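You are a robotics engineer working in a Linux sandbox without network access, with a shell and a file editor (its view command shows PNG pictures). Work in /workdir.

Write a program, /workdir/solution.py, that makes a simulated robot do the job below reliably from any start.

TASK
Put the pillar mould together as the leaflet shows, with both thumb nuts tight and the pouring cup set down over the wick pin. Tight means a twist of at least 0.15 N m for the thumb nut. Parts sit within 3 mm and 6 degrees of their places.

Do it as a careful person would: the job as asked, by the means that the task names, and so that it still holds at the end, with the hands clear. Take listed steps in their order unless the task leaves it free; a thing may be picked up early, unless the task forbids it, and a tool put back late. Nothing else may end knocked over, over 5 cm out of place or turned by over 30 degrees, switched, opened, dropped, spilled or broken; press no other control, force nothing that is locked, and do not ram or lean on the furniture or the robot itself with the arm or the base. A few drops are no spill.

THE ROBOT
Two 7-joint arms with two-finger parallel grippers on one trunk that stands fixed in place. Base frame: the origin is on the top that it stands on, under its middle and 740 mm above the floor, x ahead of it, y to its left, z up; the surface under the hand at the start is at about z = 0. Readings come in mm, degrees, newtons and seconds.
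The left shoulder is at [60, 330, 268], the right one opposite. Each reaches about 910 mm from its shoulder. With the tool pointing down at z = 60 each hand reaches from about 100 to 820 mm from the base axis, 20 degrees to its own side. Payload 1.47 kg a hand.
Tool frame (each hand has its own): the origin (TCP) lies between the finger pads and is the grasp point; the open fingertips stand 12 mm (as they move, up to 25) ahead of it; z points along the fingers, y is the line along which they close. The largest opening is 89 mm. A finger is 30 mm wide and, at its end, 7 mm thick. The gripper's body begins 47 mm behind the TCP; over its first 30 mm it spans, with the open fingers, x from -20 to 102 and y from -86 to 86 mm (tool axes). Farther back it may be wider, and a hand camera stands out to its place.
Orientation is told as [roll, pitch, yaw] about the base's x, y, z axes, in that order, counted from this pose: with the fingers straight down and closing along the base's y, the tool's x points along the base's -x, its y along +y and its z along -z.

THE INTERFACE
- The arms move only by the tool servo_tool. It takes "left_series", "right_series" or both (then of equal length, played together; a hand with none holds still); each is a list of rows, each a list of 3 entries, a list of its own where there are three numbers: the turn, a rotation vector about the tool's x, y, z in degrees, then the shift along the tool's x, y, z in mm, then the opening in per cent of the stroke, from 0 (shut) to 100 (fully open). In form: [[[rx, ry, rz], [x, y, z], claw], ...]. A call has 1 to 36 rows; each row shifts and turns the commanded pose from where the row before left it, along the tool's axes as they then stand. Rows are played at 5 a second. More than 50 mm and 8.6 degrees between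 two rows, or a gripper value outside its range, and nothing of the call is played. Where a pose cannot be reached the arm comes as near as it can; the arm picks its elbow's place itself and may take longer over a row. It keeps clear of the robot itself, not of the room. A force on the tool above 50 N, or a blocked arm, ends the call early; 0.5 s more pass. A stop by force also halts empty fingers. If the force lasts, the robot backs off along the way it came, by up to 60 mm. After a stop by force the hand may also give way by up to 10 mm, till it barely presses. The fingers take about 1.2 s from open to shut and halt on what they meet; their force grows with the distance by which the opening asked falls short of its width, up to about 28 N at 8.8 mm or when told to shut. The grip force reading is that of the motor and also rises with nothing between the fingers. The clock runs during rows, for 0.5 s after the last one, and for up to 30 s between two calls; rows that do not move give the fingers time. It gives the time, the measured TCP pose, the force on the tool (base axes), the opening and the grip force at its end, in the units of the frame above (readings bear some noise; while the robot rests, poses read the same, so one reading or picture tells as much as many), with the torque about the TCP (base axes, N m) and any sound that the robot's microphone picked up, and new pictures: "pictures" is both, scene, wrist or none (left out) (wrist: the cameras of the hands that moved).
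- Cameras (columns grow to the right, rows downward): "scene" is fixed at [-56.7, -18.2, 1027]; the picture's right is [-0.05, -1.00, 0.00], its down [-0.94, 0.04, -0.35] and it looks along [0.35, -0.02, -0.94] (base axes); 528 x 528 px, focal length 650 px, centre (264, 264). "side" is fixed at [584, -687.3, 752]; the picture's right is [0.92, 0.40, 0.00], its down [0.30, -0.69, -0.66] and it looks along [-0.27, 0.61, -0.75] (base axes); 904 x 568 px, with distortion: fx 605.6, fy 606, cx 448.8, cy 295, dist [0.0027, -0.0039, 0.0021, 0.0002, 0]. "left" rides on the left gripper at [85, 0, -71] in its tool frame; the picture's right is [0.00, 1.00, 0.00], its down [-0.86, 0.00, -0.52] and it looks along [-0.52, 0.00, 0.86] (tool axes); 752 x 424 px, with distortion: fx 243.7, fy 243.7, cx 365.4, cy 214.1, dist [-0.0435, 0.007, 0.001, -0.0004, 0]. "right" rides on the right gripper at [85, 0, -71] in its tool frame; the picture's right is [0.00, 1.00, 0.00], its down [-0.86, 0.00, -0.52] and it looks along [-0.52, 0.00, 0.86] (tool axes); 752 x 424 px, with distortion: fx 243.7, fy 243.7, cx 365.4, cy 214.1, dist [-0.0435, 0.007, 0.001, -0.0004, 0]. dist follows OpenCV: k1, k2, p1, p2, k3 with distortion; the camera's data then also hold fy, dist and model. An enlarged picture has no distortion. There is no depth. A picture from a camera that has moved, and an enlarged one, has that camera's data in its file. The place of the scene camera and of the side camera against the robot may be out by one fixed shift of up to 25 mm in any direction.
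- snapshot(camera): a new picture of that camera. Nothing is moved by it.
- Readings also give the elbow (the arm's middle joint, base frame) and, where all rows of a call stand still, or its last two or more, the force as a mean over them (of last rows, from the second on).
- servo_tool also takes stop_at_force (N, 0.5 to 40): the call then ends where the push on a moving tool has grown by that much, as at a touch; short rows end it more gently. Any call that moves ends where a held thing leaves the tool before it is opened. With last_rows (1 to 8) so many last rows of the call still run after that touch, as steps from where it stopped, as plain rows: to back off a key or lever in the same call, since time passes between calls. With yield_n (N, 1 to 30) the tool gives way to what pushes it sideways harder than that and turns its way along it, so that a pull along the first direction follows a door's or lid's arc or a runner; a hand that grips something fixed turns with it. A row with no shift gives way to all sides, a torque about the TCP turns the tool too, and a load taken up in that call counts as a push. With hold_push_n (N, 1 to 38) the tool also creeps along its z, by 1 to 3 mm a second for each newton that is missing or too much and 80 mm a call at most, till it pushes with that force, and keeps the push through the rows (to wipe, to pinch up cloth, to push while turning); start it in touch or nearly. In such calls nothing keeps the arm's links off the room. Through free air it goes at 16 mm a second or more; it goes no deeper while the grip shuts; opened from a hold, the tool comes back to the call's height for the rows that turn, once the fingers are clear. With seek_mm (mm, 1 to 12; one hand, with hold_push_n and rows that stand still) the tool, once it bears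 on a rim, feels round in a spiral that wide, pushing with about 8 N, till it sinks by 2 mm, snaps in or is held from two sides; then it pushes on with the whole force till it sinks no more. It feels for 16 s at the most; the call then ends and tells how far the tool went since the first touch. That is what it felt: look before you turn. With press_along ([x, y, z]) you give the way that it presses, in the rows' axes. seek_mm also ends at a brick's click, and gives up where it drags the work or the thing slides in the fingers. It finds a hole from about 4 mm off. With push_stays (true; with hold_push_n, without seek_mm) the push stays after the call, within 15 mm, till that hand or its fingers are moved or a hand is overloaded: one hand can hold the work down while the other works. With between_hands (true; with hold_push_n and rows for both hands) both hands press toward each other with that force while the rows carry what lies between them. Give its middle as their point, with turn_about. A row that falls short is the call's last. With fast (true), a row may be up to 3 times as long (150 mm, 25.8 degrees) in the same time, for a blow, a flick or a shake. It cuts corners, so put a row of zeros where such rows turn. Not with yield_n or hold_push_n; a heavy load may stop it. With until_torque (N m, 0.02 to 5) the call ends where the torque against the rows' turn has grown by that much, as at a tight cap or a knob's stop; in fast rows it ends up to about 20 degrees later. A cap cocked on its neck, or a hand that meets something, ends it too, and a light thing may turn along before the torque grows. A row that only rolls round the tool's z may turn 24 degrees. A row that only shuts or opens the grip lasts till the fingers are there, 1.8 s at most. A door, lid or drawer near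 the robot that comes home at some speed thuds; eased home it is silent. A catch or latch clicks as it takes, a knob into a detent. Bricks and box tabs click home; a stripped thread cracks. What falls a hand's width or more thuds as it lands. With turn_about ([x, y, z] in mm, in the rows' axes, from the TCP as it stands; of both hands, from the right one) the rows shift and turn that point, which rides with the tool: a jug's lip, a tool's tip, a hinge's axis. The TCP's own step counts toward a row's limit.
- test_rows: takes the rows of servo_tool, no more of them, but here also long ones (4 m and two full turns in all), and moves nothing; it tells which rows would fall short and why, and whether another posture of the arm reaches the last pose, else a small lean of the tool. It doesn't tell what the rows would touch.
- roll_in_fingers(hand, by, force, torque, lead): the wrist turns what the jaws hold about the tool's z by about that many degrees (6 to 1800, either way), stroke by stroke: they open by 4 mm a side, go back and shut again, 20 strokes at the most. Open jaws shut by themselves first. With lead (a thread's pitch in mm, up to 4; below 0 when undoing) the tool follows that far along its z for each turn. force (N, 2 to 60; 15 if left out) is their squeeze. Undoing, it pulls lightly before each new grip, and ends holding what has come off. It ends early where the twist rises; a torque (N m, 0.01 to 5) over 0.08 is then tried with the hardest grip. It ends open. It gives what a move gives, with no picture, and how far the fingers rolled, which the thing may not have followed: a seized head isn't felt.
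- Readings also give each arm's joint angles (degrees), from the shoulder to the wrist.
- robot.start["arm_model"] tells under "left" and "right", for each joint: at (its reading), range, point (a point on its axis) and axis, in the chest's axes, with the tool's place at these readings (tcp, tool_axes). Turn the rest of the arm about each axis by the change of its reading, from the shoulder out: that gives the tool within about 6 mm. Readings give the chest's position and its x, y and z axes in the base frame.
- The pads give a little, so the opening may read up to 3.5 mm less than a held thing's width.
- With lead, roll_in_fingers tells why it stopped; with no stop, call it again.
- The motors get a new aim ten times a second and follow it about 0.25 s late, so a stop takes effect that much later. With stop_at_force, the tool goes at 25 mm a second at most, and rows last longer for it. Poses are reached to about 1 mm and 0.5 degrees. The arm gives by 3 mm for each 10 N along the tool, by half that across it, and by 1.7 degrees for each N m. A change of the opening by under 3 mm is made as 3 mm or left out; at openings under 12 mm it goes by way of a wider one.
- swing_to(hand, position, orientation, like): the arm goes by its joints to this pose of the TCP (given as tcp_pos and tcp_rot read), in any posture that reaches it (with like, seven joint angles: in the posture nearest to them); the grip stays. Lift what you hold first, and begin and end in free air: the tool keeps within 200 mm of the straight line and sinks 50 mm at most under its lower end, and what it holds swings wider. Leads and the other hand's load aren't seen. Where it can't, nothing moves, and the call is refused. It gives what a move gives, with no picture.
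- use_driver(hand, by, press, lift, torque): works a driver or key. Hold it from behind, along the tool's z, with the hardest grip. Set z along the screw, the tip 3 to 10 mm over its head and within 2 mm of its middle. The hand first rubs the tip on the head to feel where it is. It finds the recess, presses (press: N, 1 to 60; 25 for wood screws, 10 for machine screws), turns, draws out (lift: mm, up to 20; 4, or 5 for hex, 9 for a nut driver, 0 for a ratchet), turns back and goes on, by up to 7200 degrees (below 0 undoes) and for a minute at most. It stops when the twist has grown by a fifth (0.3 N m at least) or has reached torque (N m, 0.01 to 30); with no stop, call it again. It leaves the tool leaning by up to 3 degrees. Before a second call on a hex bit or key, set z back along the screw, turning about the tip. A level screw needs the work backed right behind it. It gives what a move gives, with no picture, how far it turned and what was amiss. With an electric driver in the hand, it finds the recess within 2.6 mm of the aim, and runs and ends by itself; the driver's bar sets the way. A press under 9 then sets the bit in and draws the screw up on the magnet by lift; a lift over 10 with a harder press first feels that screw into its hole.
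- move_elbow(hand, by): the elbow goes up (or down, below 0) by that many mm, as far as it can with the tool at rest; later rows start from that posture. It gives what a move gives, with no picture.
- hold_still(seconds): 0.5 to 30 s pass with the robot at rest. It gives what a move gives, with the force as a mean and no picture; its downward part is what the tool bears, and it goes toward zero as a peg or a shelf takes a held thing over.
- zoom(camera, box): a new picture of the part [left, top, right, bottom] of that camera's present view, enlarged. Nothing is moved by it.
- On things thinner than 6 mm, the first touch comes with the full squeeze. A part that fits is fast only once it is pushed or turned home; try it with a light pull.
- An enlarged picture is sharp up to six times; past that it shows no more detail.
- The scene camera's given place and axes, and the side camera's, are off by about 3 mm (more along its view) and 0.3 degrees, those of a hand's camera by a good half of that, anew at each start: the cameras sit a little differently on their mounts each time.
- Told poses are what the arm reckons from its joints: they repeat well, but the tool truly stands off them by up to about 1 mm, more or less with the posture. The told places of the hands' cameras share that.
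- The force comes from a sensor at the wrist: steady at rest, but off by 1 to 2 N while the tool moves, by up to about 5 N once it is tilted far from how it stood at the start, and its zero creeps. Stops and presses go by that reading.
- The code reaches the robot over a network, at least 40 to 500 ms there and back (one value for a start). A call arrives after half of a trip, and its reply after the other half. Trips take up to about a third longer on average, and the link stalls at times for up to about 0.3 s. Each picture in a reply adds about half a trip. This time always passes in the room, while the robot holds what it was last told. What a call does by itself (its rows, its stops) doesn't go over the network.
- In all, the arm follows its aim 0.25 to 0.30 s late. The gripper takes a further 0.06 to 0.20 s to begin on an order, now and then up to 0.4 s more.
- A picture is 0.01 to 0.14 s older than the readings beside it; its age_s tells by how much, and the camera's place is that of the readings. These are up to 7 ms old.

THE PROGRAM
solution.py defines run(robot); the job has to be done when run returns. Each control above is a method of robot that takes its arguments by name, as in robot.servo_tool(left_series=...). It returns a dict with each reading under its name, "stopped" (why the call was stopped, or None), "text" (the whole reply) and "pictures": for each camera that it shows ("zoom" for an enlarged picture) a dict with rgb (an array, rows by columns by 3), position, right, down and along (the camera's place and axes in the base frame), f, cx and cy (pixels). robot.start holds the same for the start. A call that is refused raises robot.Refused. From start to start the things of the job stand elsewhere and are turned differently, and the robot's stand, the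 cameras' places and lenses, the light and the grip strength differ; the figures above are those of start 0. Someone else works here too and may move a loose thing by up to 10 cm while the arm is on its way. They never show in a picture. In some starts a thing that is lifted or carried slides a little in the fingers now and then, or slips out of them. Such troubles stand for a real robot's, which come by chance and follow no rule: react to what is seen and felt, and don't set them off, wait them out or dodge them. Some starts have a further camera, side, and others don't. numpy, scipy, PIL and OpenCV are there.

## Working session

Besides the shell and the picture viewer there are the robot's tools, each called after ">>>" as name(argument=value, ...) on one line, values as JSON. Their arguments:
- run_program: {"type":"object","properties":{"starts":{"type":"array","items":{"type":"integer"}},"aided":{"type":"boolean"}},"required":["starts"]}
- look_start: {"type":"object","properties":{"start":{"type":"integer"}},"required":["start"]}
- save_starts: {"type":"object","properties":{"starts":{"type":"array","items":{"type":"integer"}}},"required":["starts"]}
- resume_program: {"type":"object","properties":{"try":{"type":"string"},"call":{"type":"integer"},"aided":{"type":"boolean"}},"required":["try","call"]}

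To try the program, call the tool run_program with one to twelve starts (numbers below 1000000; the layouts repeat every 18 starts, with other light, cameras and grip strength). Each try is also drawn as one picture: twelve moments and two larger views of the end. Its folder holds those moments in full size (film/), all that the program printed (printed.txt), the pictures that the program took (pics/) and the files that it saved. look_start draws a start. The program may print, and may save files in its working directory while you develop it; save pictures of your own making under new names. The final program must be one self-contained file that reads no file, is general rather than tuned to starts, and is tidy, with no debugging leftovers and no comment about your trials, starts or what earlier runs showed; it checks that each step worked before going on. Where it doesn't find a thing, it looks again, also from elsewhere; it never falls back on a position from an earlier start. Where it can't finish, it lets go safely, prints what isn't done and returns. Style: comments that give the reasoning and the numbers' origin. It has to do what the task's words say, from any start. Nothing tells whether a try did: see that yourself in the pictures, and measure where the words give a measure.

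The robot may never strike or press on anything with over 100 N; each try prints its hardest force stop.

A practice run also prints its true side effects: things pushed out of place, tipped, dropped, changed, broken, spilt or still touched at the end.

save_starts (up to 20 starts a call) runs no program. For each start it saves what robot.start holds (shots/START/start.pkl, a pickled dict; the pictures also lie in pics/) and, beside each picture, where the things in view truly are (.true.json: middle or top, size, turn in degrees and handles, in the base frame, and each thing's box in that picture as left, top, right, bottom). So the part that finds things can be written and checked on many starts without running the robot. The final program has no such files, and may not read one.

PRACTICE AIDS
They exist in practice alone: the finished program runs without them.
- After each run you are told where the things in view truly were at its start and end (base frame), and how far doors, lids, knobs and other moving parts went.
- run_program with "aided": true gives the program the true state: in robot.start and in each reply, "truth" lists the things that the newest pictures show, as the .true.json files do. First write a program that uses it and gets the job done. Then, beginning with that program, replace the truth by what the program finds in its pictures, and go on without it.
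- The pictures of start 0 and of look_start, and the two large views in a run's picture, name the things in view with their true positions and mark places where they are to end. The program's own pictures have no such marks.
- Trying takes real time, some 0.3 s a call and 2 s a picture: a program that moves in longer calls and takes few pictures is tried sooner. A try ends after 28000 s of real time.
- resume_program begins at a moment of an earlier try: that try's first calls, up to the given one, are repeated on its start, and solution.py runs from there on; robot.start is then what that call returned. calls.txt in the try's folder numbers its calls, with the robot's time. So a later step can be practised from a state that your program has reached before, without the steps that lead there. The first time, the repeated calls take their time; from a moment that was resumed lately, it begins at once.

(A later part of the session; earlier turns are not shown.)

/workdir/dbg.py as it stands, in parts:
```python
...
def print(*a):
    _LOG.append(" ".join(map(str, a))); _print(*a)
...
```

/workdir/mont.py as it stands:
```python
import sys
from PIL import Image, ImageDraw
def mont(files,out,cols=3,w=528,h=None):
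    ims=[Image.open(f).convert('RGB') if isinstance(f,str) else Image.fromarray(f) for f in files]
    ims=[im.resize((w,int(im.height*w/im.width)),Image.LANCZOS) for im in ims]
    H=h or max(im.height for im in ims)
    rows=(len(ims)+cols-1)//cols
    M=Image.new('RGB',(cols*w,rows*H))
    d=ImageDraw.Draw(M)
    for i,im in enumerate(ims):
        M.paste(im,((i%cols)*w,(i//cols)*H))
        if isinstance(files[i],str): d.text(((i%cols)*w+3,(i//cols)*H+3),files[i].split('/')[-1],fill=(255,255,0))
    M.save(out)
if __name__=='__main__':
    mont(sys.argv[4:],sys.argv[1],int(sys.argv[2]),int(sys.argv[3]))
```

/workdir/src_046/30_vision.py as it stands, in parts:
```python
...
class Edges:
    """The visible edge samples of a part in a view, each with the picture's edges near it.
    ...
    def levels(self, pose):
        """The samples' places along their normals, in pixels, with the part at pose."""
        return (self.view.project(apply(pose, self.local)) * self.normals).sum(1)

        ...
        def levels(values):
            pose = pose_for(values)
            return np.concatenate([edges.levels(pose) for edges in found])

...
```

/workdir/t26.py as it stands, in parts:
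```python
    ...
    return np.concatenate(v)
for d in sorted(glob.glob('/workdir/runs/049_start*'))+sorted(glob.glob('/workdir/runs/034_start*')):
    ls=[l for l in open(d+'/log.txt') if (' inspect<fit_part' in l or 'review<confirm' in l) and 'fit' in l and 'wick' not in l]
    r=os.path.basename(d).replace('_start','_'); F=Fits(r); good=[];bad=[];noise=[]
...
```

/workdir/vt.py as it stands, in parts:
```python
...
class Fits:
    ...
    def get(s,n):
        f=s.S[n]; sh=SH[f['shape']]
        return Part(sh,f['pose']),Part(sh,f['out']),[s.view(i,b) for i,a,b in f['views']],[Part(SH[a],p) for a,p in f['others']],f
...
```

```bash
cd /workdir && cat src/70_scout.py
```

```text
# ----------------------------------------------------------------------------------------
# The leaflet's steps
# ----------------------------------------------------------------------------------------

class Step:
    """One part of the leaflet. seats are its equally good poses in the base's frame; entry is
    how far above its seat it first meets the mould; push is the force that seats it."""

    def __init__(self, name, shape, seats, entry, push):
        self.name, self.shape, self.seats, self.entry, self.push = name, shape, seats, entry, push


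def at_level(z, step, x=0.0):
    """Seats at z above the pocket's floor, turned in steps of so many degrees."""
    return [shift(x, 0, POCKET_FLOOR + z) @ spin for spin in around(step)]


HOLE_DEPTH = 15.0    # of the pin's hole, as felt with the pin
THREAD_LENGTH = 6.5  # a nut drops freely to this far above the plate, as counted in turns
# The pocket is 1.2 mm wider than both halves; they share that play.
HALF_SEATS = [seat @ shift(0, 0.25, 0) for seat in at_level(0, 180)]
# The collar lies on the halves' shoulders, the plate on their tops, the cup 7 deep in the plate.
STEPS = [
    Step("wick pin", PIN, at_level(-HOLE_DEPTH, 30), HOLE_DEPTH, 4),
    Step("first mould half", HALF, HALF_SEATS, 8, 8),
    Step("second mould half", HALF, HALF_SEATS, 8, 8),
    Step("clamp collar", COLLAR, at_level(40, 180), 40, 8),
    Step("top plate", PLATE, at_level(80, 180), 23, 8),
    Step("first thumb nut", NUT, at_level(88 + THREAD_LENGTH, 30, STUD_SPAN), 8.5, 10),
    Step("second thumb nut", NUT, at_level(88 + THREAD_LENGTH, 30, -STUD_SPAN), 8.5, 10),
    Step("pouring cup", CUP, at_level(81, 30), 29, 4),
]


# ----------------------------------------------------------------------------------------
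# Finding things
# ----------------------------------------------------------------------------------------

class Scout:
    """Keeps the picture of the bench up to date."""

    def __init__(self, rig):
        self.rig, self.bench, self.hands = rig, rig.bench, rig.hands
        self.disproved = []  # parts as they were wrongly thought to lie
        self.patches = []    # (colour, place) of what the last survey could not make out
        self.vain_hunts = 0

    def look_out(self, lookout):
        # A hand that has reached across to the other's side has to make way first.
        for hand in sorted(self.hands, key=lambda hand: hand.side * hand.pose[1, 3]):
            self.rig.travel(hand, hand.own(*lookout))
            if hand.claw < 100:  # shut fingers stand in the middle of the picture
                hand.set_opening(STROKE)
        return {hand: hand.look_around() for hand in self.hands}

    @staticmethod
    def likely_places(model, views, area):
        """The best few (hand, guess) for a part that is known by its edges alone."""
        guesses = [(score, hand, guess) for hand, view in views.items()
                   for score, guess in poses_by_edges(model, view, area)]
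        for _, hand, guess in sorted(guesses, key=lambda item: -item[0])[:5]:
            yield hand, guess

    def find_base(self):
        """Make sure that the base is where it was, or else find it."""
        bench, model = self.bench, Part(BASE, shift(0, 0, BOARD_TOP))
        for lookout in LOOKOUTS:
            views = self.look_out(lookout)
            for hand, guess in itertools.chain(
                    [(hand, bench.base) for hand in views if bench.base],
                    self.likely_places(model, views, (160, -350, 600, 350))):
                stack = [Part(step.shape, guess.pose @ seat) for step, seat in bench.fitted.items()]
                base, share = fit(guess, [hand.look_at(guess.corners, 20)], RESTING, 8, stack)
                if share > 0.5:
                    bench.set_base(resting(BASE, turn(Z, heading(base.pose[:3, 0])), base.middle,
                                           BOARD_TOP))
                    return
        raise GiveUp("the mould base is not to be seen")

    def calibrate(self, hand):
        """Find how the camera sits on the hand, from three sides of the base, which stays put."""
        views = self.rig.look_round(hand, self.bench.base.skin[::20], 8)
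        if len(views) < 3:
            raise Setback(f"the {hand.name} hand does not get round the mould base")
        base, share = fit(self.bench.base, views, LEVEL, 8, calibrate=hand.camera)
        if share < 0.6:
            hand.camera.fix = np.eye(4)
            raise Setback("the pictures of the base do not agree")
        self.bench.set_base(base)

    def sight_base(self, hand, *on_it):
        """Measure the base from where the hand is: it may have been shifted, and the arm's
        small errors vary with its posture."""
        bench = self.bench
        view = hand.look_at(bench.base.skin[::20], 8)
        held = [hand.load.at(view.tool)] if hand.load else []
        others = [*bench.parts(without=bench.base), *held, *on_it]
        base, share = fit(bench.base, [view], LEVEL, 3, others)
        if share < 0.8:
            base, share = max((base, share), fit(bench.base, [view], LEVEL, 12, others),
                              key=lambda result: result[1])
        if share < 0.5:
            raise Setback("the mould base is not where it was")
        bench.set_base(base)
        return view

    def look_over_mould(self):
        """Bring the nearer hand to where it sees the mould well, unless one is there."""
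        middle = self.bench.base.middle
        hand = min(self.hands, key=lambda hand: math.dist(place(hand.pose), middle))
        if math.dist(place(hand.pose), (*middle[:2], 195)) > 70 or hand.pose[2, 2] > -0.95:
            return self.rig.go_across(hand, middle, hand.pose)
        return hand

    def sight_pin(self):
        """The wick pin, which may lean by 2 degrees in its hole, and two views of it."""
        bench, hand = self.bench, self.look_over_mould()
        first, first_base = self.sight_base(hand), bench.base.pose
        views = [first, self.sight_base(self.rig.go_across(hand, bench.base.middle, hand.pose))]
        first.told = bench.base.pose @ inverse(first_base) @ first.told  # both agree on the base
        foot, others = place(bench.in_mould(STEPS[0]).pose), bench.parts(without=STEPS[0])
        pin, _ = max((fit(Part(PIN, shift(foot) @ turn(X, a) @ turn(Y, b)), views,
                          (0.1, 0.1, 0.1, 0.7, 0.7, 0.1), 2.2, others, frame=shift(foot))
                      for a, b in itertools.product((0, 0.9, -0.9, 1.8, -1.8), repeat=2)
                      if math.hypot(a, b) < 2.2),
                     key=lambda result: result[1])
        return pin, views

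    def pin_is_down(self):
        """Whether the wick pin ends where it should, and not a hole's depth higher."""
        pin, views = self.sight_pin()
        others = self.bench.parts(without=STEPS[0])
        high, _ = fit(pin.moved(shift(HOLE_DEPTH * pin.axis)), views, (1,) * 6, 1.8, others)
        found = [Edges(high, view, others, 0.7, False) for view in views]
        beyond = np.concatenate([edges.hits(high.pose)[edges.local[:, 2] > PIN_LENGTH - 11]
                                 for edges in found])
        return beyond.sum() < 0.75 * max(len(beyond), 20)

    def missing(self, shape):
        return (sum(step.shape is shape for step in STEPS)
                - sum(part.shape is shape for part in self.bench.parts()))

    def survey(self):
        """Find the loose parts, from one lookout after the other till none is missing."""
        known, self.bench.loose, self.patches = self.bench.loose, [], []
        for lookout in LOOKOUTS:
            views = self.look_out(lookout)
            known = [part for part in known if not self.recognise(part, views)]
            self.patches += [(part.shape.colour, part.middle) for part in known]
            self.find_stand(views)
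            self.find_coloured(views)
            self.find_plate(views)
            if not any(self.missing(step.shape) for step in STEPS):
                return

    def review(self, part, views, reach):
        """A part's pose after new views, and the share of its edges that these bear out."""
        others = self.bench.parts(without=part)
        found, share = refit(part, part.views + views, reach, others)
        if part.views:
            found.views, share = part.views, fit(found, views, (0.5,) * 6, 1.8, others)[1]
        return found, share

    def recognise(self, part, views):
        """Whether the part is seen to lie as it did; it is then noted."""
        for hand in sorted(views, key=lambda hand: math.dist(views[hand].eye, part.middle)):
            if self.missing(part.shape):
                found, share = self.review(part, [hand.look_at(part.corners, 10)], 4)
                if share > (0.6 if part.shape is PIN else 0.75):
                    self.note(found)
                    return True
        return False

    def fits_in(self, part):
        """Whether there is room for the part there, above the table and beside the known ones."""
        return self.bench.buries(part.skin).mean() < 0.3 and not any(
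            other.shape is part.shape and math.dist(other.middle, part.middle) < 10
            for other in self.bench.parts())

    def note(self, part):
        """Add a part to the loose ones, unless that place is taken by a known one."""
        bench = self.bench
        if not self.missing(part.shape) or not self.fits_in(part):
            return
        if part.shape in (PIN, COLLAR, PLATE) and part.tilt > 90:  # both ways up are alike
            part.turn_over()
        part.pose = bench.bedded(part)
        bench.loose.append(part)
        if part.shape in (COLLAR, PLATE) and not bench.fitted:  # these are laid out on two bars
            for x in (42, -42):
                bar = Part(BAR, at_height(levelled(part).pose @ shift(x, 0, 0), BOARD_TOP))
                if all(math.dist(bar.middle, prop.middle) > 10 for prop in bench.props):
                    bench.props.append(bar)

    def glimpse(self, part):
        """Note a part that one picture suggests, unless a closer look has disproved that before."""
        if any(other.shape is part.shape and math.dist(other.middle, part.middle) < 15
               for other in self.disproved):
            self.patches.append((part.shape.colour, part.middle))
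        else:
            self.note(part)

    def search_area(self):
        x, y = place(self.bench.site)[:2]
        return 60, y - 480, x + 240, y + 480

    def find_stand(self, views):
        """Find the wick pin in its stand, 3 mm above the board. The stand is fixed to that."""
        def holds_pin(stand):
            return self.recognise(Part(PIN, stand.pose @ shift(0, 0, 3)), views)

        props, model = self.bench.props, Part(STAND, shift(0, 0, BOARD_TOP))
        known = [prop for prop in props if prop.shape is STAND]
        if known:
            holds_pin(known[0])
        elif self.missing(PIN):
            for hand, guess in self.likely_places(model, views, self.search_area()):
                stand, share = fit(guess, [hand.look_at(guess.corners, 20)], LEVEL, 6)
                props.append(stand)  # it hides the pin's foot
                if share > 0.6 and holds_pin(stand):
                    return
                props.remove(stand)

    def find_coloured(self, views):
        bench = self.bench
        for shapes, z in (([HALF], 40), ([COLLAR], 20), ([NUT, CUP], 20)):
            tried = []
            while any(map(self.missing, shapes)):
                spots = [(math.dist(point, view.eye), hand, point) for hand, view in views.items()
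                         for point, area in blobs(view, shapes[0].colour, z, bench.parts())
                         if area > 100 and bench.may_hold_a_part(point)
                         and all(h is not hand or math.dist(point, p) > 10 for h, p in tried)]
                if not spots:
                    break
                _, hand, point = min(spots, key=lambda spot: spot[0])
                tried.append((hand, point))
                view = hand.look_at(point, shapes[-1].radius + 25)
                part, score = max((pose_by_colour(shape, [view], point[:2], bench.support,
                                                  bench.parts()) for shape in shapes),
                                  key=lambda result: result[1])
                if score > 0.62:
                    self.glimpse(part)
                else:
                    self.patches.append((shapes[0].colour, point))

    def find_plate(self, views):
        """The plate is as grey as the board, so it is known by its edges alone."""
        if not self.missing(PLATE):
            return
        model = Part(PLATE, shift(0, 0, BOARD_TOP + 4))  # on its bars or on the board
        for hand, guess in self.likely_places(model, views, self.search_area()):
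            if self.missing(PLATE):
                part, share = fit(guess, [hand.look_at(guess.corners, 20)], (10, 10, 6, 2, 2, 10),
                                  6, self.bench.parts())
                if share > 0.6:
                    self.glimpse(part)

    def examine(self, shape, spot, radius, guesses=()):
        """Look all round a spot for a part that may lie any way at all, and then all round
        what is found there, more closely. True if that shows the part."""
        known, points, margin = self.bench.parts(), [np.r_[spot[:2], 40]], radius
        for least_share in (0.5, 0.6):
            spot, views = np.mean(points, axis=0), []
            for hand in sorted(self.hands, key=lambda hand: -hand.side * spot[1]):
                if len(views) < 2:
                    views += self.rig.look_round(hand, points, margin)
            if len(views) < 2:
                return False
            guesses = [*guesses, *search(shape, views, self.bench, spot, radius)]
            results = [refit(guess, views, 4, known) for guess in guesses if self.fits_in(guess)]
            for part, share in sorted(results, key=lambda result: -result[1]):
                part, ends = slid_along(part, views, known) if shape is PIN else (part, True)
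                if ends and share > least_share and self.bench.bears(part):
                    break
            else:
                return False
            points, margin, radius, guesses = part.corners, 25, shape.radius + 25, [part]
        part, _ = refit(part, views, 2, known)
        part.views = views
        self.note(part)
        return part in self.bench.loose

    def hunt(self, shape):
        """Search closely where a part was lost, where its colour shows, and then everywhere."""
        bench, searched = self.bench, []
        spots = [hand.lost_at for hand in self.hands if hand.lost_at is not None]
        for hand in self.hands:
            hand.lost_at = None
        spots += [point for colour, point in self.patches if colour == shape.colour]
        spots += [apply(bench.site, (x, y, 0))
                  for y in (0, -170) for x in (0, 180, -180, 360, -360)]
        for spot in spots:
            if all(math.dist(spot[:2], other[:2]) > 50 for other in searched):
                searched.append(spot)
                if self.examine(shape, spot, 125):
                    return
        self.vain_hunts += 1
        self.disproved.clear()

    def confirm(self, part, views, reach):
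        """Refine a loose part's pose from close views. If they leave doubt, the part is looked
        for anew from all round, and False returned."""
        found, share = self.review(part, views, reach)
        # A part may be taken to lie tilted, and three in four of its edges still agree.
        if share > (0.5 if part.views or part.shape is PIN else 0.72 if found.tilt < 5 else 0.82):
            part.pose = self.bench.bedded(found)
            return True
        if part.views:  # it was made out well before, so the viewpoint may be at fault
            for hand in self.hands:
                hand.shunned.append(views[-1].tool)
        self.doubt(part, found)
        return False

    def doubt(self, part, guess):
        """Forget how a loose part was thought to lie, and find it anew from all round."""
        self.bench.loose.remove(part)
        if not self.examine(part.shape, part.middle, part.shape.radius + 50, [guess]):
            self.disproved.append(part)
            raise Setback(f"the {part.shape.name} is not where it was")

    def sight_load(self, hand):
        """Measure how the load sits in the fingers now: it may have slid or pivoted."""
        load = hand.load
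        skin = load.at(hand.pose).skin[::10]
        view = hand.look_at([skin, skin - 15 * Z], 8)
        pads, held = view.tool @ shift(0, 0, 15), view.tool @ load.pose @ load.squash()
        # A long thin pin looks the same at any depth, so it gets less leeway.
        spread = (0.3, 1, 0.3, 0.5, 0.1, 0.1) if load.shape is PIN else (3, 1, 3, 0.5, 5, 0.5)
        guesses = [(held, 1)] + [
            (shift(-drop * Z) @ pads @ turn(Y, angle) @ inverse(pads) @ held, 4)
            for angle in (0, 10, -10, 22, -22) for drop in (0, 5, -5, 10, -10, 17, 24)]
        best, best_share = None, 0.45
        for guess, reach in guesses:
            part, share = fit(Part(load.shape, guess), [view], spread, reach, self.bench.parts(),
                              frame=pads)
            if share > best_share + 0.03:
                best, best_share = part, share
            if share > 0.78:
                break
        if best:
            load.pose = inverse(view.tool) @ best.pose @ inverse(load.squash())
        elif load.shape is not PIN:  # held crosswise, the pin hides behind the fingers
            raise Setback(f"the {load.shape.name} is not in the fingers as it should be")

    def inspect(self, step, seat):
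        """Check that the step's part is on that seat, and keep account of it.

        The limits leave a third of the task's 3 mm and 6 degrees to the pictures' error.
        """
        bench, hand = self.bench, self.look_over_mould()
        bench.fitted.pop(step, None)
        with contextlib.suppress(Setback):  # a part that lies askew on the mould hides the base
            self.sight_base(hand, Part(step.shape, bench.base.pose @ seat))
        guess, others = Part(step.shape, bench.base.pose @ seat), bench.parts()
        views = [hand.look_at(guess.corners, 10)]
        for attempt in range(3):
            if attempt == 1:
                views.append(self.rig.look_across(hand, guess, hand.pose))
            if attempt == 2:
                part, share = fit(guess, views, FREE, 12, others)
            elif step.shape is PIN:
                part, share = refit(guess, views, 3, others)
            else:
                part, share = fit(guess, views, (2, 2, 2, 2, 2, 2), 3, others)
            if step.shape is NUT:  # it may sit anywhere on its thread
                top = step.seats[0][2, 3]
                seat = at_height(seat, np.clip(part.pose[2, 3] - BOARD_TOP,
                                               top - THREAD_LENGTH, top))
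            nominal = Part(step.shape, bench.base.pose @ seat)
            error = rotation_vector(inverse(nominal.pose) @ part.pose)[:3 - step.shape.is_round]
            limit = 3 if step.shape is PIN else 2  # the cup will set a leaning pin upright
            if (share > 0.6 and math.dist(part.middle, nominal.middle) < limit
                    and np.linalg.norm(error) < 4):
                bench.fitted[step] = seat
                return True
        if share > 0.6:
            self.note(part)
        return False
```

```bash
cd /workdir && cat src/80_job.py
```

```text
# ----------------------------------------------------------------------------------------
# The job
# ----------------------------------------------------------------------------------------

TIGHT = 0.21  # N m: the task's 0.15 with room for the sensor's error; much more makes the pads slip
MOST_SETBACKS = 16  # at any one task
MOST_HUNTS = 3  # searches of the whole bench that find nothing
RUN_UP = 20.0  # the fingers go this far along their own length to a part, and from it
# Where a part does not go in, it is tried at these offsets: along the line of sight, in
# which the pictures are least sure, and across it. Each chamfer takes up about 1.5 mm.
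POKES = [(0, 0), (1.5, 0), (-1.5, 0), (0, 1.5), (0, -1.5), (3.2, 0), (-3.2, 0), (0, 3), (0, -3)]


class Job:
    def __init__(self, robot):
        self.robot, self.rig = robot, Rig(robot)
        self.scout, self.bench, self.hands = Scout(self.rig), self.rig.bench, self.rig.hands
        self.calibrated = self.checked = False
        self.unsure = False  # whether things may have moved since they were last looked over
        self.tight = set()  # of steps

    def tasks(self):
        """What is left to do, in the leaflet's order: (words, action, its arguments)."""
        tasks = [] if self.calibrated else [("find the parts", self.get_bearings)]
        for step in STEPS:
            if step not in self.bench.fitted:
                tasks.append((f"fit the {step.name}", self.fit_part, step))
            if step.shape is NUT and step not in self.tight:
                tasks.append((f"tighten the {step.name}", self.tighten, step))
        return tasks + ([] if self.checked else [("check the wick pin", self.check_pin)])

    def run(self):
        try:
            self.work()
            print("The mould is put together, both nuts are tight and the cup is on.")
        except GiveUp as reason:
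            print(f"Giving up: {reason}. Not done: {', '.join(task[0] for task in self.tasks())}.")
        self.withdraw()

    def work(self):
        setbacks, mending = collections.Counter(), False
        while self.tasks():
            words, action, *arguments = self.tasks()[0]
            try:
                if mending:
                    self.recover()
                    mending = False
                else:
                    action(*arguments)
            except (Setback, self.robot.Refused) as setback:
                print(f"Setback while trying to {words}: {setback}.")
                mending = True
                self.unsure |= (not isinstance(setback, OutOfReach)
                                or any(hand.load for hand in self.hands))
                setbacks[words] += 1
                if setbacks[words] > MOST_SETBACKS:
                    raise GiveUp("too many setbacks") from None

    # -- tasks ----------------------------------------------------------------------------

    def get_bearings(self):
        self.scout.find_base()
        for hand in self.hands[::-1]:
            self.scout.calibrate(hand)
        self.bench.site, self.calibrated = self.bench.base.pose, True
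        self.scout.survey()

    def fit_part(self, step):
        lean = np.zeros(3)  # of the wick pin's top, over which the cup has to go
        if step.shape is CUP:
            lean[:2] = self.scout.sight_pin()[0].axis[:2] * PIN_LENGTH
        hand, seat = self.fetch(step)
        try:
            self.insert(hand, step, seat, lean)
        except Setback:
            # A part that slips out right over its place may well land on it.
            hand.rest(1.5)
            if hand.load or math.dist(place(hand.pose)[:2], place(self.bench.base.pose)[:2]) > 70:
                raise
        self.release(hand)
        if not self.scout.inspect(step, seat):
            raise Setback(f"the {step.name} is not on its seat")

    def tighten(self, step):
        """Run the nut down its stud till it takes the torque, and check that it is down."""
        bench, seat = self.bench, shift(0, 0, -THREAD_LENGTH) @ step.seats[0]
        down, planner = Part(NUT, bench.base.pose @ seat), Planner(bench, without=step)
        hand, grasp = min(itertools.product(self.hands, grasps_from_above(NUT)), key=lambda way:
                          planner.cost(way[0], down, way[1])
                          + math.dist(place(way[0].pose), down.middle) / 100)
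        self.rig.park(hand.other)
        self.rig.swing_over(hand, down.pose @ grasp.pose)
        hand.set_opening(grasp.width + 12)
        height = bench.fitted[step][2, 3] - seat[2, 3]
        # The hand drifts a little with each stroke and takes the loose mould along. So it makes
        # two turns at a time and is then set again, a little toward the mould's own place:
        # the more so, the better the nut is on its thread.
        for _ in range(10):
            self.scout.sight_base(hand)
            lowest = place(bench.base.pose @ seat @ grasp.pose)
            back = place(bench.site @ seat @ grasp.pose) - lowest
            lowest += unit(back) * max(0, min(np.linalg.norm(back) - 0.4, 2.5 - height / 2))
            # The fingers follow the thread down, but have to stay clear of the plate.
            tool = pointing_down(lowest + max(height, 2) * Z, heading(-hand.aim[:3, 0]))
            hand.move(at_height(tool, hand.aim[2, 3]))
            if not hand.feel(tool, 6):
                raise Setback(f"the fingers touched something beside the {step.name}")
            tight = hand.roll(720, TIGHT)
            height = hand.pose[2, 3] - lowest[2]
            if tight:
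                break
        self.rig.rise(hand)
        if not (self.scout.inspect(step, seat) and tight
                and bench.fitted[step][2, 3] < seat[2, 3] + 2):
            raise Setback(f"the {step.name} has not come down tight on the plate")
        if step.name.startswith("second"):  # it has drawn the plate down: try the first again
            self.tight.clear()
        self.tight.add(step)

    def check_pin(self):
        """The cup slides on the wick pin, and must not have drawn it up."""
        if not self.scout.pin_is_down():
            self.bench.fitted.pop(STEPS[0])
            raise GiveUp("the wick pin has been drawn out of its hole")
        self.checked = True

    # -- fetching -------------------------------------------------------------------------

    def free_seats(self, step):
        taken = [apply(pose, step.shape.middle) for done, pose in self.bench.fitted.items()
                 if done.shape is step.shape]
        return [seat for seat in step.seats
                if all(math.dist(apply(seat, step.shape.middle), spot) > 10 for spot in taken)]

    def plan(self, step, parts):
        """The best (cost, hand, grasp, seat, part) for the step; no hand if there is none."""
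        def fitting(part, seats):
            return *Planner(self.bench, part).fitting(self.hands, part, seats), part

        seats = self.free_seats(step)
        if step.shape is HALF and len(parts) == len(seats) == 2:
            # The wrists turn less than a full turn, so it matters which half goes on which side.
            pairs = [[fitting(part, [seat]) for part, seat in zip(parts, order)]
                     for order in (seats, seats[::-1])]
            plans = min(pairs, key=lambda pair: sum(min(plan[0], 50) for plan in pair))
        else:
            plans = [fitting(part, seats) for part in parts]
        return min(plans, key=lambda plan: plan[0])

    def fetch(self, step):
        """Take a part for the step, standing it up first if need be. Returns hand and seat."""
        for _ in range(6):
            parts = [part for part in self.bench.loose if part.shape is step.shape]
            if not parts:
                trouble = Setback if self.scout.vain_hunts < MOST_HUNTS else GiveUp
                raise trouble(f"the {step.name} is not to be found")
            # One that has fallen on the mould would be in the other's way.
            parts = [part for part in parts if self.bench.on_mould(part)] or parts
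            _, hand, grasp, seat, part = self.plan(step, parts)
            if hand is None and step.shape is PIN and part.tilt > 70:  # its ends are alike
                part.turn_over()
                _, hand, grasp, seat, part = self.plan(step, parts)
            if hand is None:
                self.stage(parts)
            elif self.pick(hand, part, grasp):
                return hand, seat
        raise Setback(f"the {step.name} does not come to lie so that it can be fitted")

    def stage(self, parts):
        for part in sorted(parts, key=lambda part: part.tilt):
            plan = Planner(self.bench, part).staging(self.hands, part)
            if plan:
                hand, grasp, goal = plan
                if self.pick(hand, part, grasp):
                    self.set_down(hand, goal.pose, settled(goal))
                return
        for part in parts:
            if not part.views:
                return self.scout.doubt(part, part)
            plan = Planner(self.bench, part).shoving(self.hands, part)
            if plan:
                return self.shove(part, *plan)
        for hand in self.hands:  # what failed before deserves another chance now
            hand.shunned.clear()
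        raise Setback(f"no hand gets at the {parts[0].shape.name}")

    def shove(self, part, hand, push, way):
        """Slide a part that no grasp gets at into the open, and see how it has come to lie."""
        tool = part.pose @ push.pose
        self.rig.park(hand.other)
        self.rig.swing_over(hand, tool)
        hand.set_opening(0)
        hand.shunned.append(tool)  # should it fail, another push is tried
        if hand.feel(tool, 3):
            hand.feel(shift(way) @ tool, 5)  # more would drag the mould along
            part.pose = shift(place(hand.pose) - place(tool) - 5 * unit(way)) @ part.pose
            hand.feel(shift(-4 * unit(way)) @ hand.aim, 5)
        self.rig.rise(hand)
        hand.set_opening(STROKE)
        self.scout.doubt(part, part)

    def pick(self, hand, part, grasp):
        """Look at the part closely and take it; False if it lies so that the grasp won't do."""
        def tool(back=0.0):
            pose = part.pose @ grasp.pose
            if angle_between(pose[:3, 2], -Z) < 2.5:  # no more than the error of the pictures
                pose = about(place(pose), least_turn(pose[:3, 2], -Z)) @ pose
            return pose @ shift(0, 0, -back)

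        def poised():
            """Above the part's top, from where the fingers come down and then go straight in."""
            gap = lowest_point(tool(RUN_UP)) - part.skin[:, 2].max()
            return shift(0, 0, max(0, 12 - gap)) @ tool(RUN_UP)

        def will_do():
            return (alike(tool(), planned, 15, 12)
                    and Planner(self.bench, part).room(tool(), grasp.width) > 0.5)

        name, planned = part.shape.name, tool()
        views = [self.rig.look_across(hand, part, tool())]
        if not (self.scout.confirm(part, views, 8) and will_do()):
            return False
        self.rig.park(hand.other)
        self.rig.swing_over(hand, tool())
        hand.set_opening(grasp.width + PLAY)
        if not hand.feel(poised(), 4, step=10):
            hand.shunned.append(tool())
            raise Setback(f"something is in the way above the {name}")
        views.append(hand.look_at(part.corners, 10))
        if not (self.scout.confirm(part, views, 4) and will_do()):
            return False
        hand.move(poised())
        if hand.feel(tool(RUN_UP), 4):
            hand.feel(tool(), 4)
        if math.dist(place(hand.pose), place(tool())) > 3:
            hand.shunned.append(tool())
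            raise Setback(f"the fingers touched something beside the {name}")
        if part.shape is PIN and part.tilt > 25 and not grasp.tip[:2].any():
            # The fingertips have to bear on what the pin lies on, or they ride over it.
            hand.feel(shift(0, 0, -5) @ hand.aim, 3)
            hand.play([shift(0, 0, -1.2) @ hand.aim])
        hand.set_opening(0)
        # A rubber half gives by 4 mm.
        if not max(grasp.width - 5.5, 1.5) < hand.width < grasp.width + 1.3:
            hand.set_opening(grasp.width + PLAY)
            raise Setback(f"the fingers did not close on the {name}")
        hand.load = Load(part, grasp, hand.pose, hand.width)
        self.bench.loose.remove(part)
        if not hand.feel(shift(0, 0, 30) @ hand.aim, 15):
            raise Setback(f"the {name} does not come free")
        return True

    # -- placing --------------------------------------------------------------------------

    def insert(self, hand, step, seat, lean):
        bench = self.bench

        def tool(height, aside=0.0):
            return bench.base.pose @ seat @ shift(0, aside, height) @ inverse(hand.load.pose)

        def sight():
            self.scout.sight_load(hand)
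            if hand.faces(place(bench.base.pose) + BASE_TOP * Z):  # a leaning hand may not
                self.scout.sight_base(hand)

        def lower(goal):
            """Straight over the goal first, then down to it."""
            hand.move(at_height(goal, max(goal[2, 3], hand.aim[2, 3])))
            if not hand.feel(goal, 4):
                raise Setback(f"the {step.name} touched something above its place")

        # A half comes down a little outward, clear of its mate.
        aside, hover = 3.0 * (step.shape is HALF), step.entry + 9
        self.rig.swing_over(hand, tool(0, aside))
        sight()
        if step.shape is PIN:
            # How far the pin stands out of the fingers is felt on the floor beside its hole.
            lower(tool(hover + 20, 9))
            if hand.feel(tool(step.entry - 25, 9), 2):
                raise Setback("the wick pin does not reach the floor of the pocket")
            felt = at_height(hand.load.at(hand.pose).pose, BOARD_TOP + POCKET_FLOOR)
            hand.load.pose = inverse(hand.pose) @ felt
            hand.move(tool(hover, 9))
        lower(tool(hover, aside))
        ahead = unit((place(hand.pose @ hand.load.pose) - apply(hand.pose, CAMERA)) * (1, 1, 0))
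        # A nut that hangs on its stud by friction slides down to the thread once it is let go,
        # and the plate to its seat if a fingertip below it has caught on a half.
        gates = [(step.entry, 0, {NUT: 6, PLATE: 5.5}.get(step.shape, 1.5), np.eye(4))]
        if step.shape is CUP:
            # Over the pin's top first. From then on it stays on the pin, or it would draw it out.
            gates = [(step.entry, step.entry - 10, 1.5, shift(lean)), (7, 0, 1.5, np.eye(4))]
        for entry, end, tolerance, lead in gates:
            for along, across in POKES:
                sight()
                offset = lead @ shift(along * ahead + across * np.cross(Z, ahead))
                bias = hand.home_in(offset @ tool(entry + 1.5), place(hand.load.pose), step.push)
                if bias is not None:
                    hand.feel(bias @ offset @ tool(end - 3), step.push, step=2.5)
                if hand.pose[2, 3] < tool(end + tolerance)[2, 3]:
                    break
                hand.move(at_height(hand.aim, tool(entry + 7.5)[2, 3]))
            else:
                if entry == step.entry:
                    raise Setback(f"the {step.name} does not go home")

    def set_down(self, hand, pose, result):
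        """Lower the load toward that pose till it touches, and let go."""
        tool = pose @ inverse(hand.load.pose)
        self.rig.swing_over(hand, tool)
        hand.feel(shift(0, 0, -6) @ tool, 3)
        self.bench.loose.append(result)
        self.release(hand)

    def release(self, hand):
        if hand.load:
            width, hand.load = hand.load.grasp.width, None
            hand.set_opening(width + PLAY)
            hand.feel(hand.aim @ shift(0, 0, -RUN_UP - 10), 8, step=10)
        self.rig.rise(hand)

    # -- setbacks -------------------------------------------------------------------------

    def empty_hands(self):
        """Put back what a hand still holds, and bring both up to the travelling height."""
        for hand in self.hands:
            if hand.load:
                origin = Part(hand.load.shape, hand.load.origin)
                self.set_down(hand, origin.pose, origin)
            self.rig.rise(hand)

    def recover(self):
        """Look everything over: a part may have landed on its seat, or knocked another one off."""
        self.empty_hands()
        if self.calibrated and self.unsure:
            scout, fitted = self.scout, self.bench.fitted
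            scout.find_base()
            scout.survey()
            done = [step for step in STEPS if step in fitted]
            # While the next part is astray, it may lie on the fitted ones and hide them.
            if all(map(self.account_for, [step for step in STEPS if step not in fitted][:1])):
                for step in done:
                    if step.shape is done[-1].shape and not step.shape.is_round:
                        scout.inspect(step, fitted[step])
        self.unsure = False

    def account_for(self, step):
        """If the step's part is missing, look for it on its seat and then all over."""
        scout = self.scout
        for seat in self.free_seats(step)[:1 + (step.shape is HALF)]:
            if scout.missing(step.shape):
                scout.inspect(step, seat)
        if scout.missing(step.shape) and scout.vain_hunts < MOST_HUNTS:
            scout.hunt(step.shape)
        return not scout.missing(step.shape)

    def withdraw(self):
        """Leave with the hands empty and clear, whatever has happened."""
        for action in (self.empty_hands, self.empty_hands,
                       *(functools.partial(self.rig.park, hand) for hand in self.hands)):
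            try:
                action()
            except (Setback, self.robot.Refused) as setback:
                print(f"Setback while withdrawing: {setback}.")


def run(robot):
    Job(robot).run()
```

```bash
cd /workdir && cat > t27.py <<'EOF'
from vt import *
import os
def strengths(part,views,others):
    v=[]
    for e in [Edges(part,view,others,0.7,False) for view in views]:
        near=abs(e.peaks-e.levels(part.pose)[:,None])<max(0.35*e.scale,1.0)
        v.append((e.strength*near).max(1))
    return np.concatenate(v)
T=(0,0.24,0.28)
for d in sorted(glob.glob('/workdir/runs/049_start*'))+sorted(glob.glob('/workdir/runs/034_start*')):
    ls=[l for l in open(d+'/log.txt') if (' inspect<' in l or 'review<confirm' in l or 'sight_load<' in l or 'sight_base<' in l) and ' fit' in ' '+l and l.startswith('fit')]
    r=os.path.basename(d).replace('_start','_'); F=Fits(r)
    for l in ls:
        g,p,views,others,f=F.get(int(l.split()[0][3:]))
        s=strengths(p,views,others); sh=[(s>t).sum()/max(25,len(s)) for t in T]
        if sh[0]>0.55 and sh[0]-sh[1]>0.04 and sh[1]<0.76:
            print(r,np.round(sh,2),l[:110].strip())
EOF
timeout 560 python3 t27.py
```

```text
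(no output)
```

```bash
cd /workdir && grep "inspect<" runs/049_start134/log.txt | head -5; cat vt.py | head -40
```

```text
   fit23 inspect<fit_part wick pin (313.40,31.04,74.48) yaw -30.08 tilt 0.23 share 0.89 moved (0.0,0.2,-0.0) (0.1,-0.1,-0.0)
   fit31 inspect<fit_part mould half (302.83,30.43,67.17) yaw 90.07 tilt 0.12 share 0.99 moved (0.3,0.2,0.2) (0.0,-0.1,0.2)
   fit43 inspect<fit_part mould half (324.19,31.12,67.52) yaw -90.07 tilt 0.22 share 0.99 moved (-0.2,0.2,0.5) (0.0,-0.2,-0.1)
   fit51 inspect<fit_part clamp collar (313.80,31.29,70.40) yaw 89.92 tilt 0.46 share 0.75 moved (0.5,0.1,-0.6) (0.4,0.2,-0.1)
   fit60 inspect<fit_part top plate (313.52,30.79,111.25) yaw -89.86 tilt 0.39 share 0.74 moved (-0.4,0.6,0.2) (0.1,-0.3,0.2)
"""offline tools: F=Fits(run); F.show([n..],out); F.views(n)"""
import sys,time,pickle,glob
exec(''.join(open(f).read()+'\n' for f in sorted(glob.glob('/workdir/src/[1-8]*.py'))))
import dev
from mont import mont
np.set_printoptions(precision=2,suppress=True,linewidth=200)
SH={s.name:s for s in (BASE,HALF,COLLAR,PLATE,NUT,CUP,PIN,STAND,BAR)}
def overlay(view,parts,others=()):
    im=np.clip(view.rgb,0,255).astype(np.uint8).copy()
    for part in parts:
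        e=Edges(part,view,[o for o in (*others,*parts) if o is not part],0.7,False)
        if not len(e.local): continue
        for a,o in zip(view.project(apply(part.pose,e.local)),e.hits(part.pose)): cv2.circle(im,(int(a[0]*8),int(a[1]*8)),9,(0,255,0) if o else (255,0,0),-1,cv2.LINE_AA,3)
    return im
def desc(p): return f"{p.shape.name} mid {p.middle.round(2)} yaw {heading(p.pose[:3,0]):.2f} tilt {p.tilt:.2f} axis {p.axis.round(2)}"
def rundir(r):
    r,_,s=str(r).partition('_'); return glob.glob(f'/workdir/runs/{int(r):03d}_start{s or chr(42)}')[0]
class Fits:
    def __init__(s,r):
        s.V,S=pickle.load(open(rundir(r)+'/fits.pkl','rb')); s.S={f['n']:f for f in S}
    def view(s,i,fix=None):
        pic,name,tool,width,gain,call=s.V[i]; pic=dict(pic); pic['rgb']=cv2.imdecode(pic['rgb'],1)
        c=Camera(name)
        if fix is not None: c.fix=fix
        return View(pic,c,tool,width,gain)
    def get(s,n):
        f=s.S[n]; sh=SH[f['shape']]
        return Part(sh,f['pose']),Part(sh,f['out']),[s.view(i,b) for i,a,b in f['views']],[Part(SH[a],p) for a,p in f['others']],f
    def show(s,ns,out='/workdir/v/f.png',cols=2,w=600,crop=True):
        ims=[]
        for n in ns:
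            a,b,views,others,f=s.get(n)
            for v in views: ims.append(cropped(overlay(v,[b],others),v,b) if crop else overlay(v,[b],others))
        tile(ims,out,cols,w)
def cropped(im,v,p,m=25):
    px=v.project(p.skin); lo=np.clip(px.min(0)-m,0,v.size).astype(int); hi=np.clip(px.max(0)+m,0,v.size).astype(int)
    return im[lo[1]:hi[1],lo[0]:hi[0]] if (hi-lo).min()>10 else im
def tile(ims,out='/workdir/v/f.png',cols=3,h=420):
    ims=[cv2.resize(i,None,fx=min(h/i.shape[0],1.8*h/i.shape[1]),fy=min(h/i.shape[0],1.8*h/i.shape[1]),interpolation=cv2.INTER_AREA if i.shape[0]>h else cv2.INTER_CUBIC) for i in ims]
    rows=[np.hstack([np.pad(i,((0,h+2-i.shape[0]),(0,3),(0,0))) for i in ims[k:k+cols]]) for k in range(0,len(ims),cols)]
```

```bash
cd /workdir && sed -i "s/and ' fit' in ' '+l and l.startswith('fit')/and l.strip().startswith('fit')/" t27.py && timeout 570 python3 t27.py | cut -c1-130
```

```text
049_127 [0.61 0.53 0.44] fit119 sight_load<sight pouring cup (362.31,31.25,182.79) yaw 90.30 tilt 0.71 share 0.61 moved (-1.5,0.0,
049_132 [0.71 0.61 0.59] fit36 sight_load<sight mould half (377.28,-119.68,83.10) yaw -89.84 tilt 0.67 share 0.70 moved (0.0,0.0,-
049_132 [0.72 0.64 0.6 ] fit37 sight_load<sight mould half (377.38,-119.68,83.09) yaw -89.83 tilt 0.86 share 0.72 moved (-0.0,0.0,
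049_134 [0.77 0.72 0.64] fit76 review<confirm thumb nut (452.22,-306.62,19.77) yaw -0.04 tilt 179.91 share 0.74 moved (2.1,1.4,0.2
049_134 [0.72 0.65 0.56] fit77 review<confirm thumb nut (451.88,-306.00,20.18) yaw 1.33 tilt 170.36 share 0.72 moved (1.7,2.0,0.6)
034_117 [0.65 0.56 0.5 ] fit61 review<confirm thumb nut (465.07,-258.05,18.20) yaw 0.01 tilt 0.09 share 0.65 moved (0.1,0.2,0.7) (
034_117 [0.63 0.54 0.49] fit62 review<confirm thumb nut (464.94,-257.84,18.30) yaw 0.01 tilt 1.99 share 0.64 moved (-0.0,0.4,0.8) 
034_118 [0.67 0.57 0.46] fit78 sight_load<sight thumb nut (362.91,-25.54,175.16) yaw 0.07 tilt 0.30 share 0.70 moved (-0.5,0.2,0.3
034_119 [0.63 0.56 0.53] fit119 review<confirm pouring cup (435.76,338.02,24.54) yaw 0.03 tilt 0.16 share 0.63 moved (-0.0,-0.0,-0
034_119 [0.63 0.57 0.53] fit120 review<confirm pouring cup (435.75,338.01,24.52) yaw 0.02 tilt 0.24 share 0.63 moved (-0.0,-0.1,-0
034_123 [0.58 0.48 0.4 ] fit95 review<confirm thumb nut (468.88,-246.45,23.85) yaw -0.05 tilt 179.98 share 0.58 moved (0.4,-0.8,0.
034_123 [0.72 0.67 0.63] fit96 review<confirm thumb nut (468.69,-246.38,19.57) yaw 1.95 tilt 160.00 share 0.73 moved (0.2,-0.8,-4.
```

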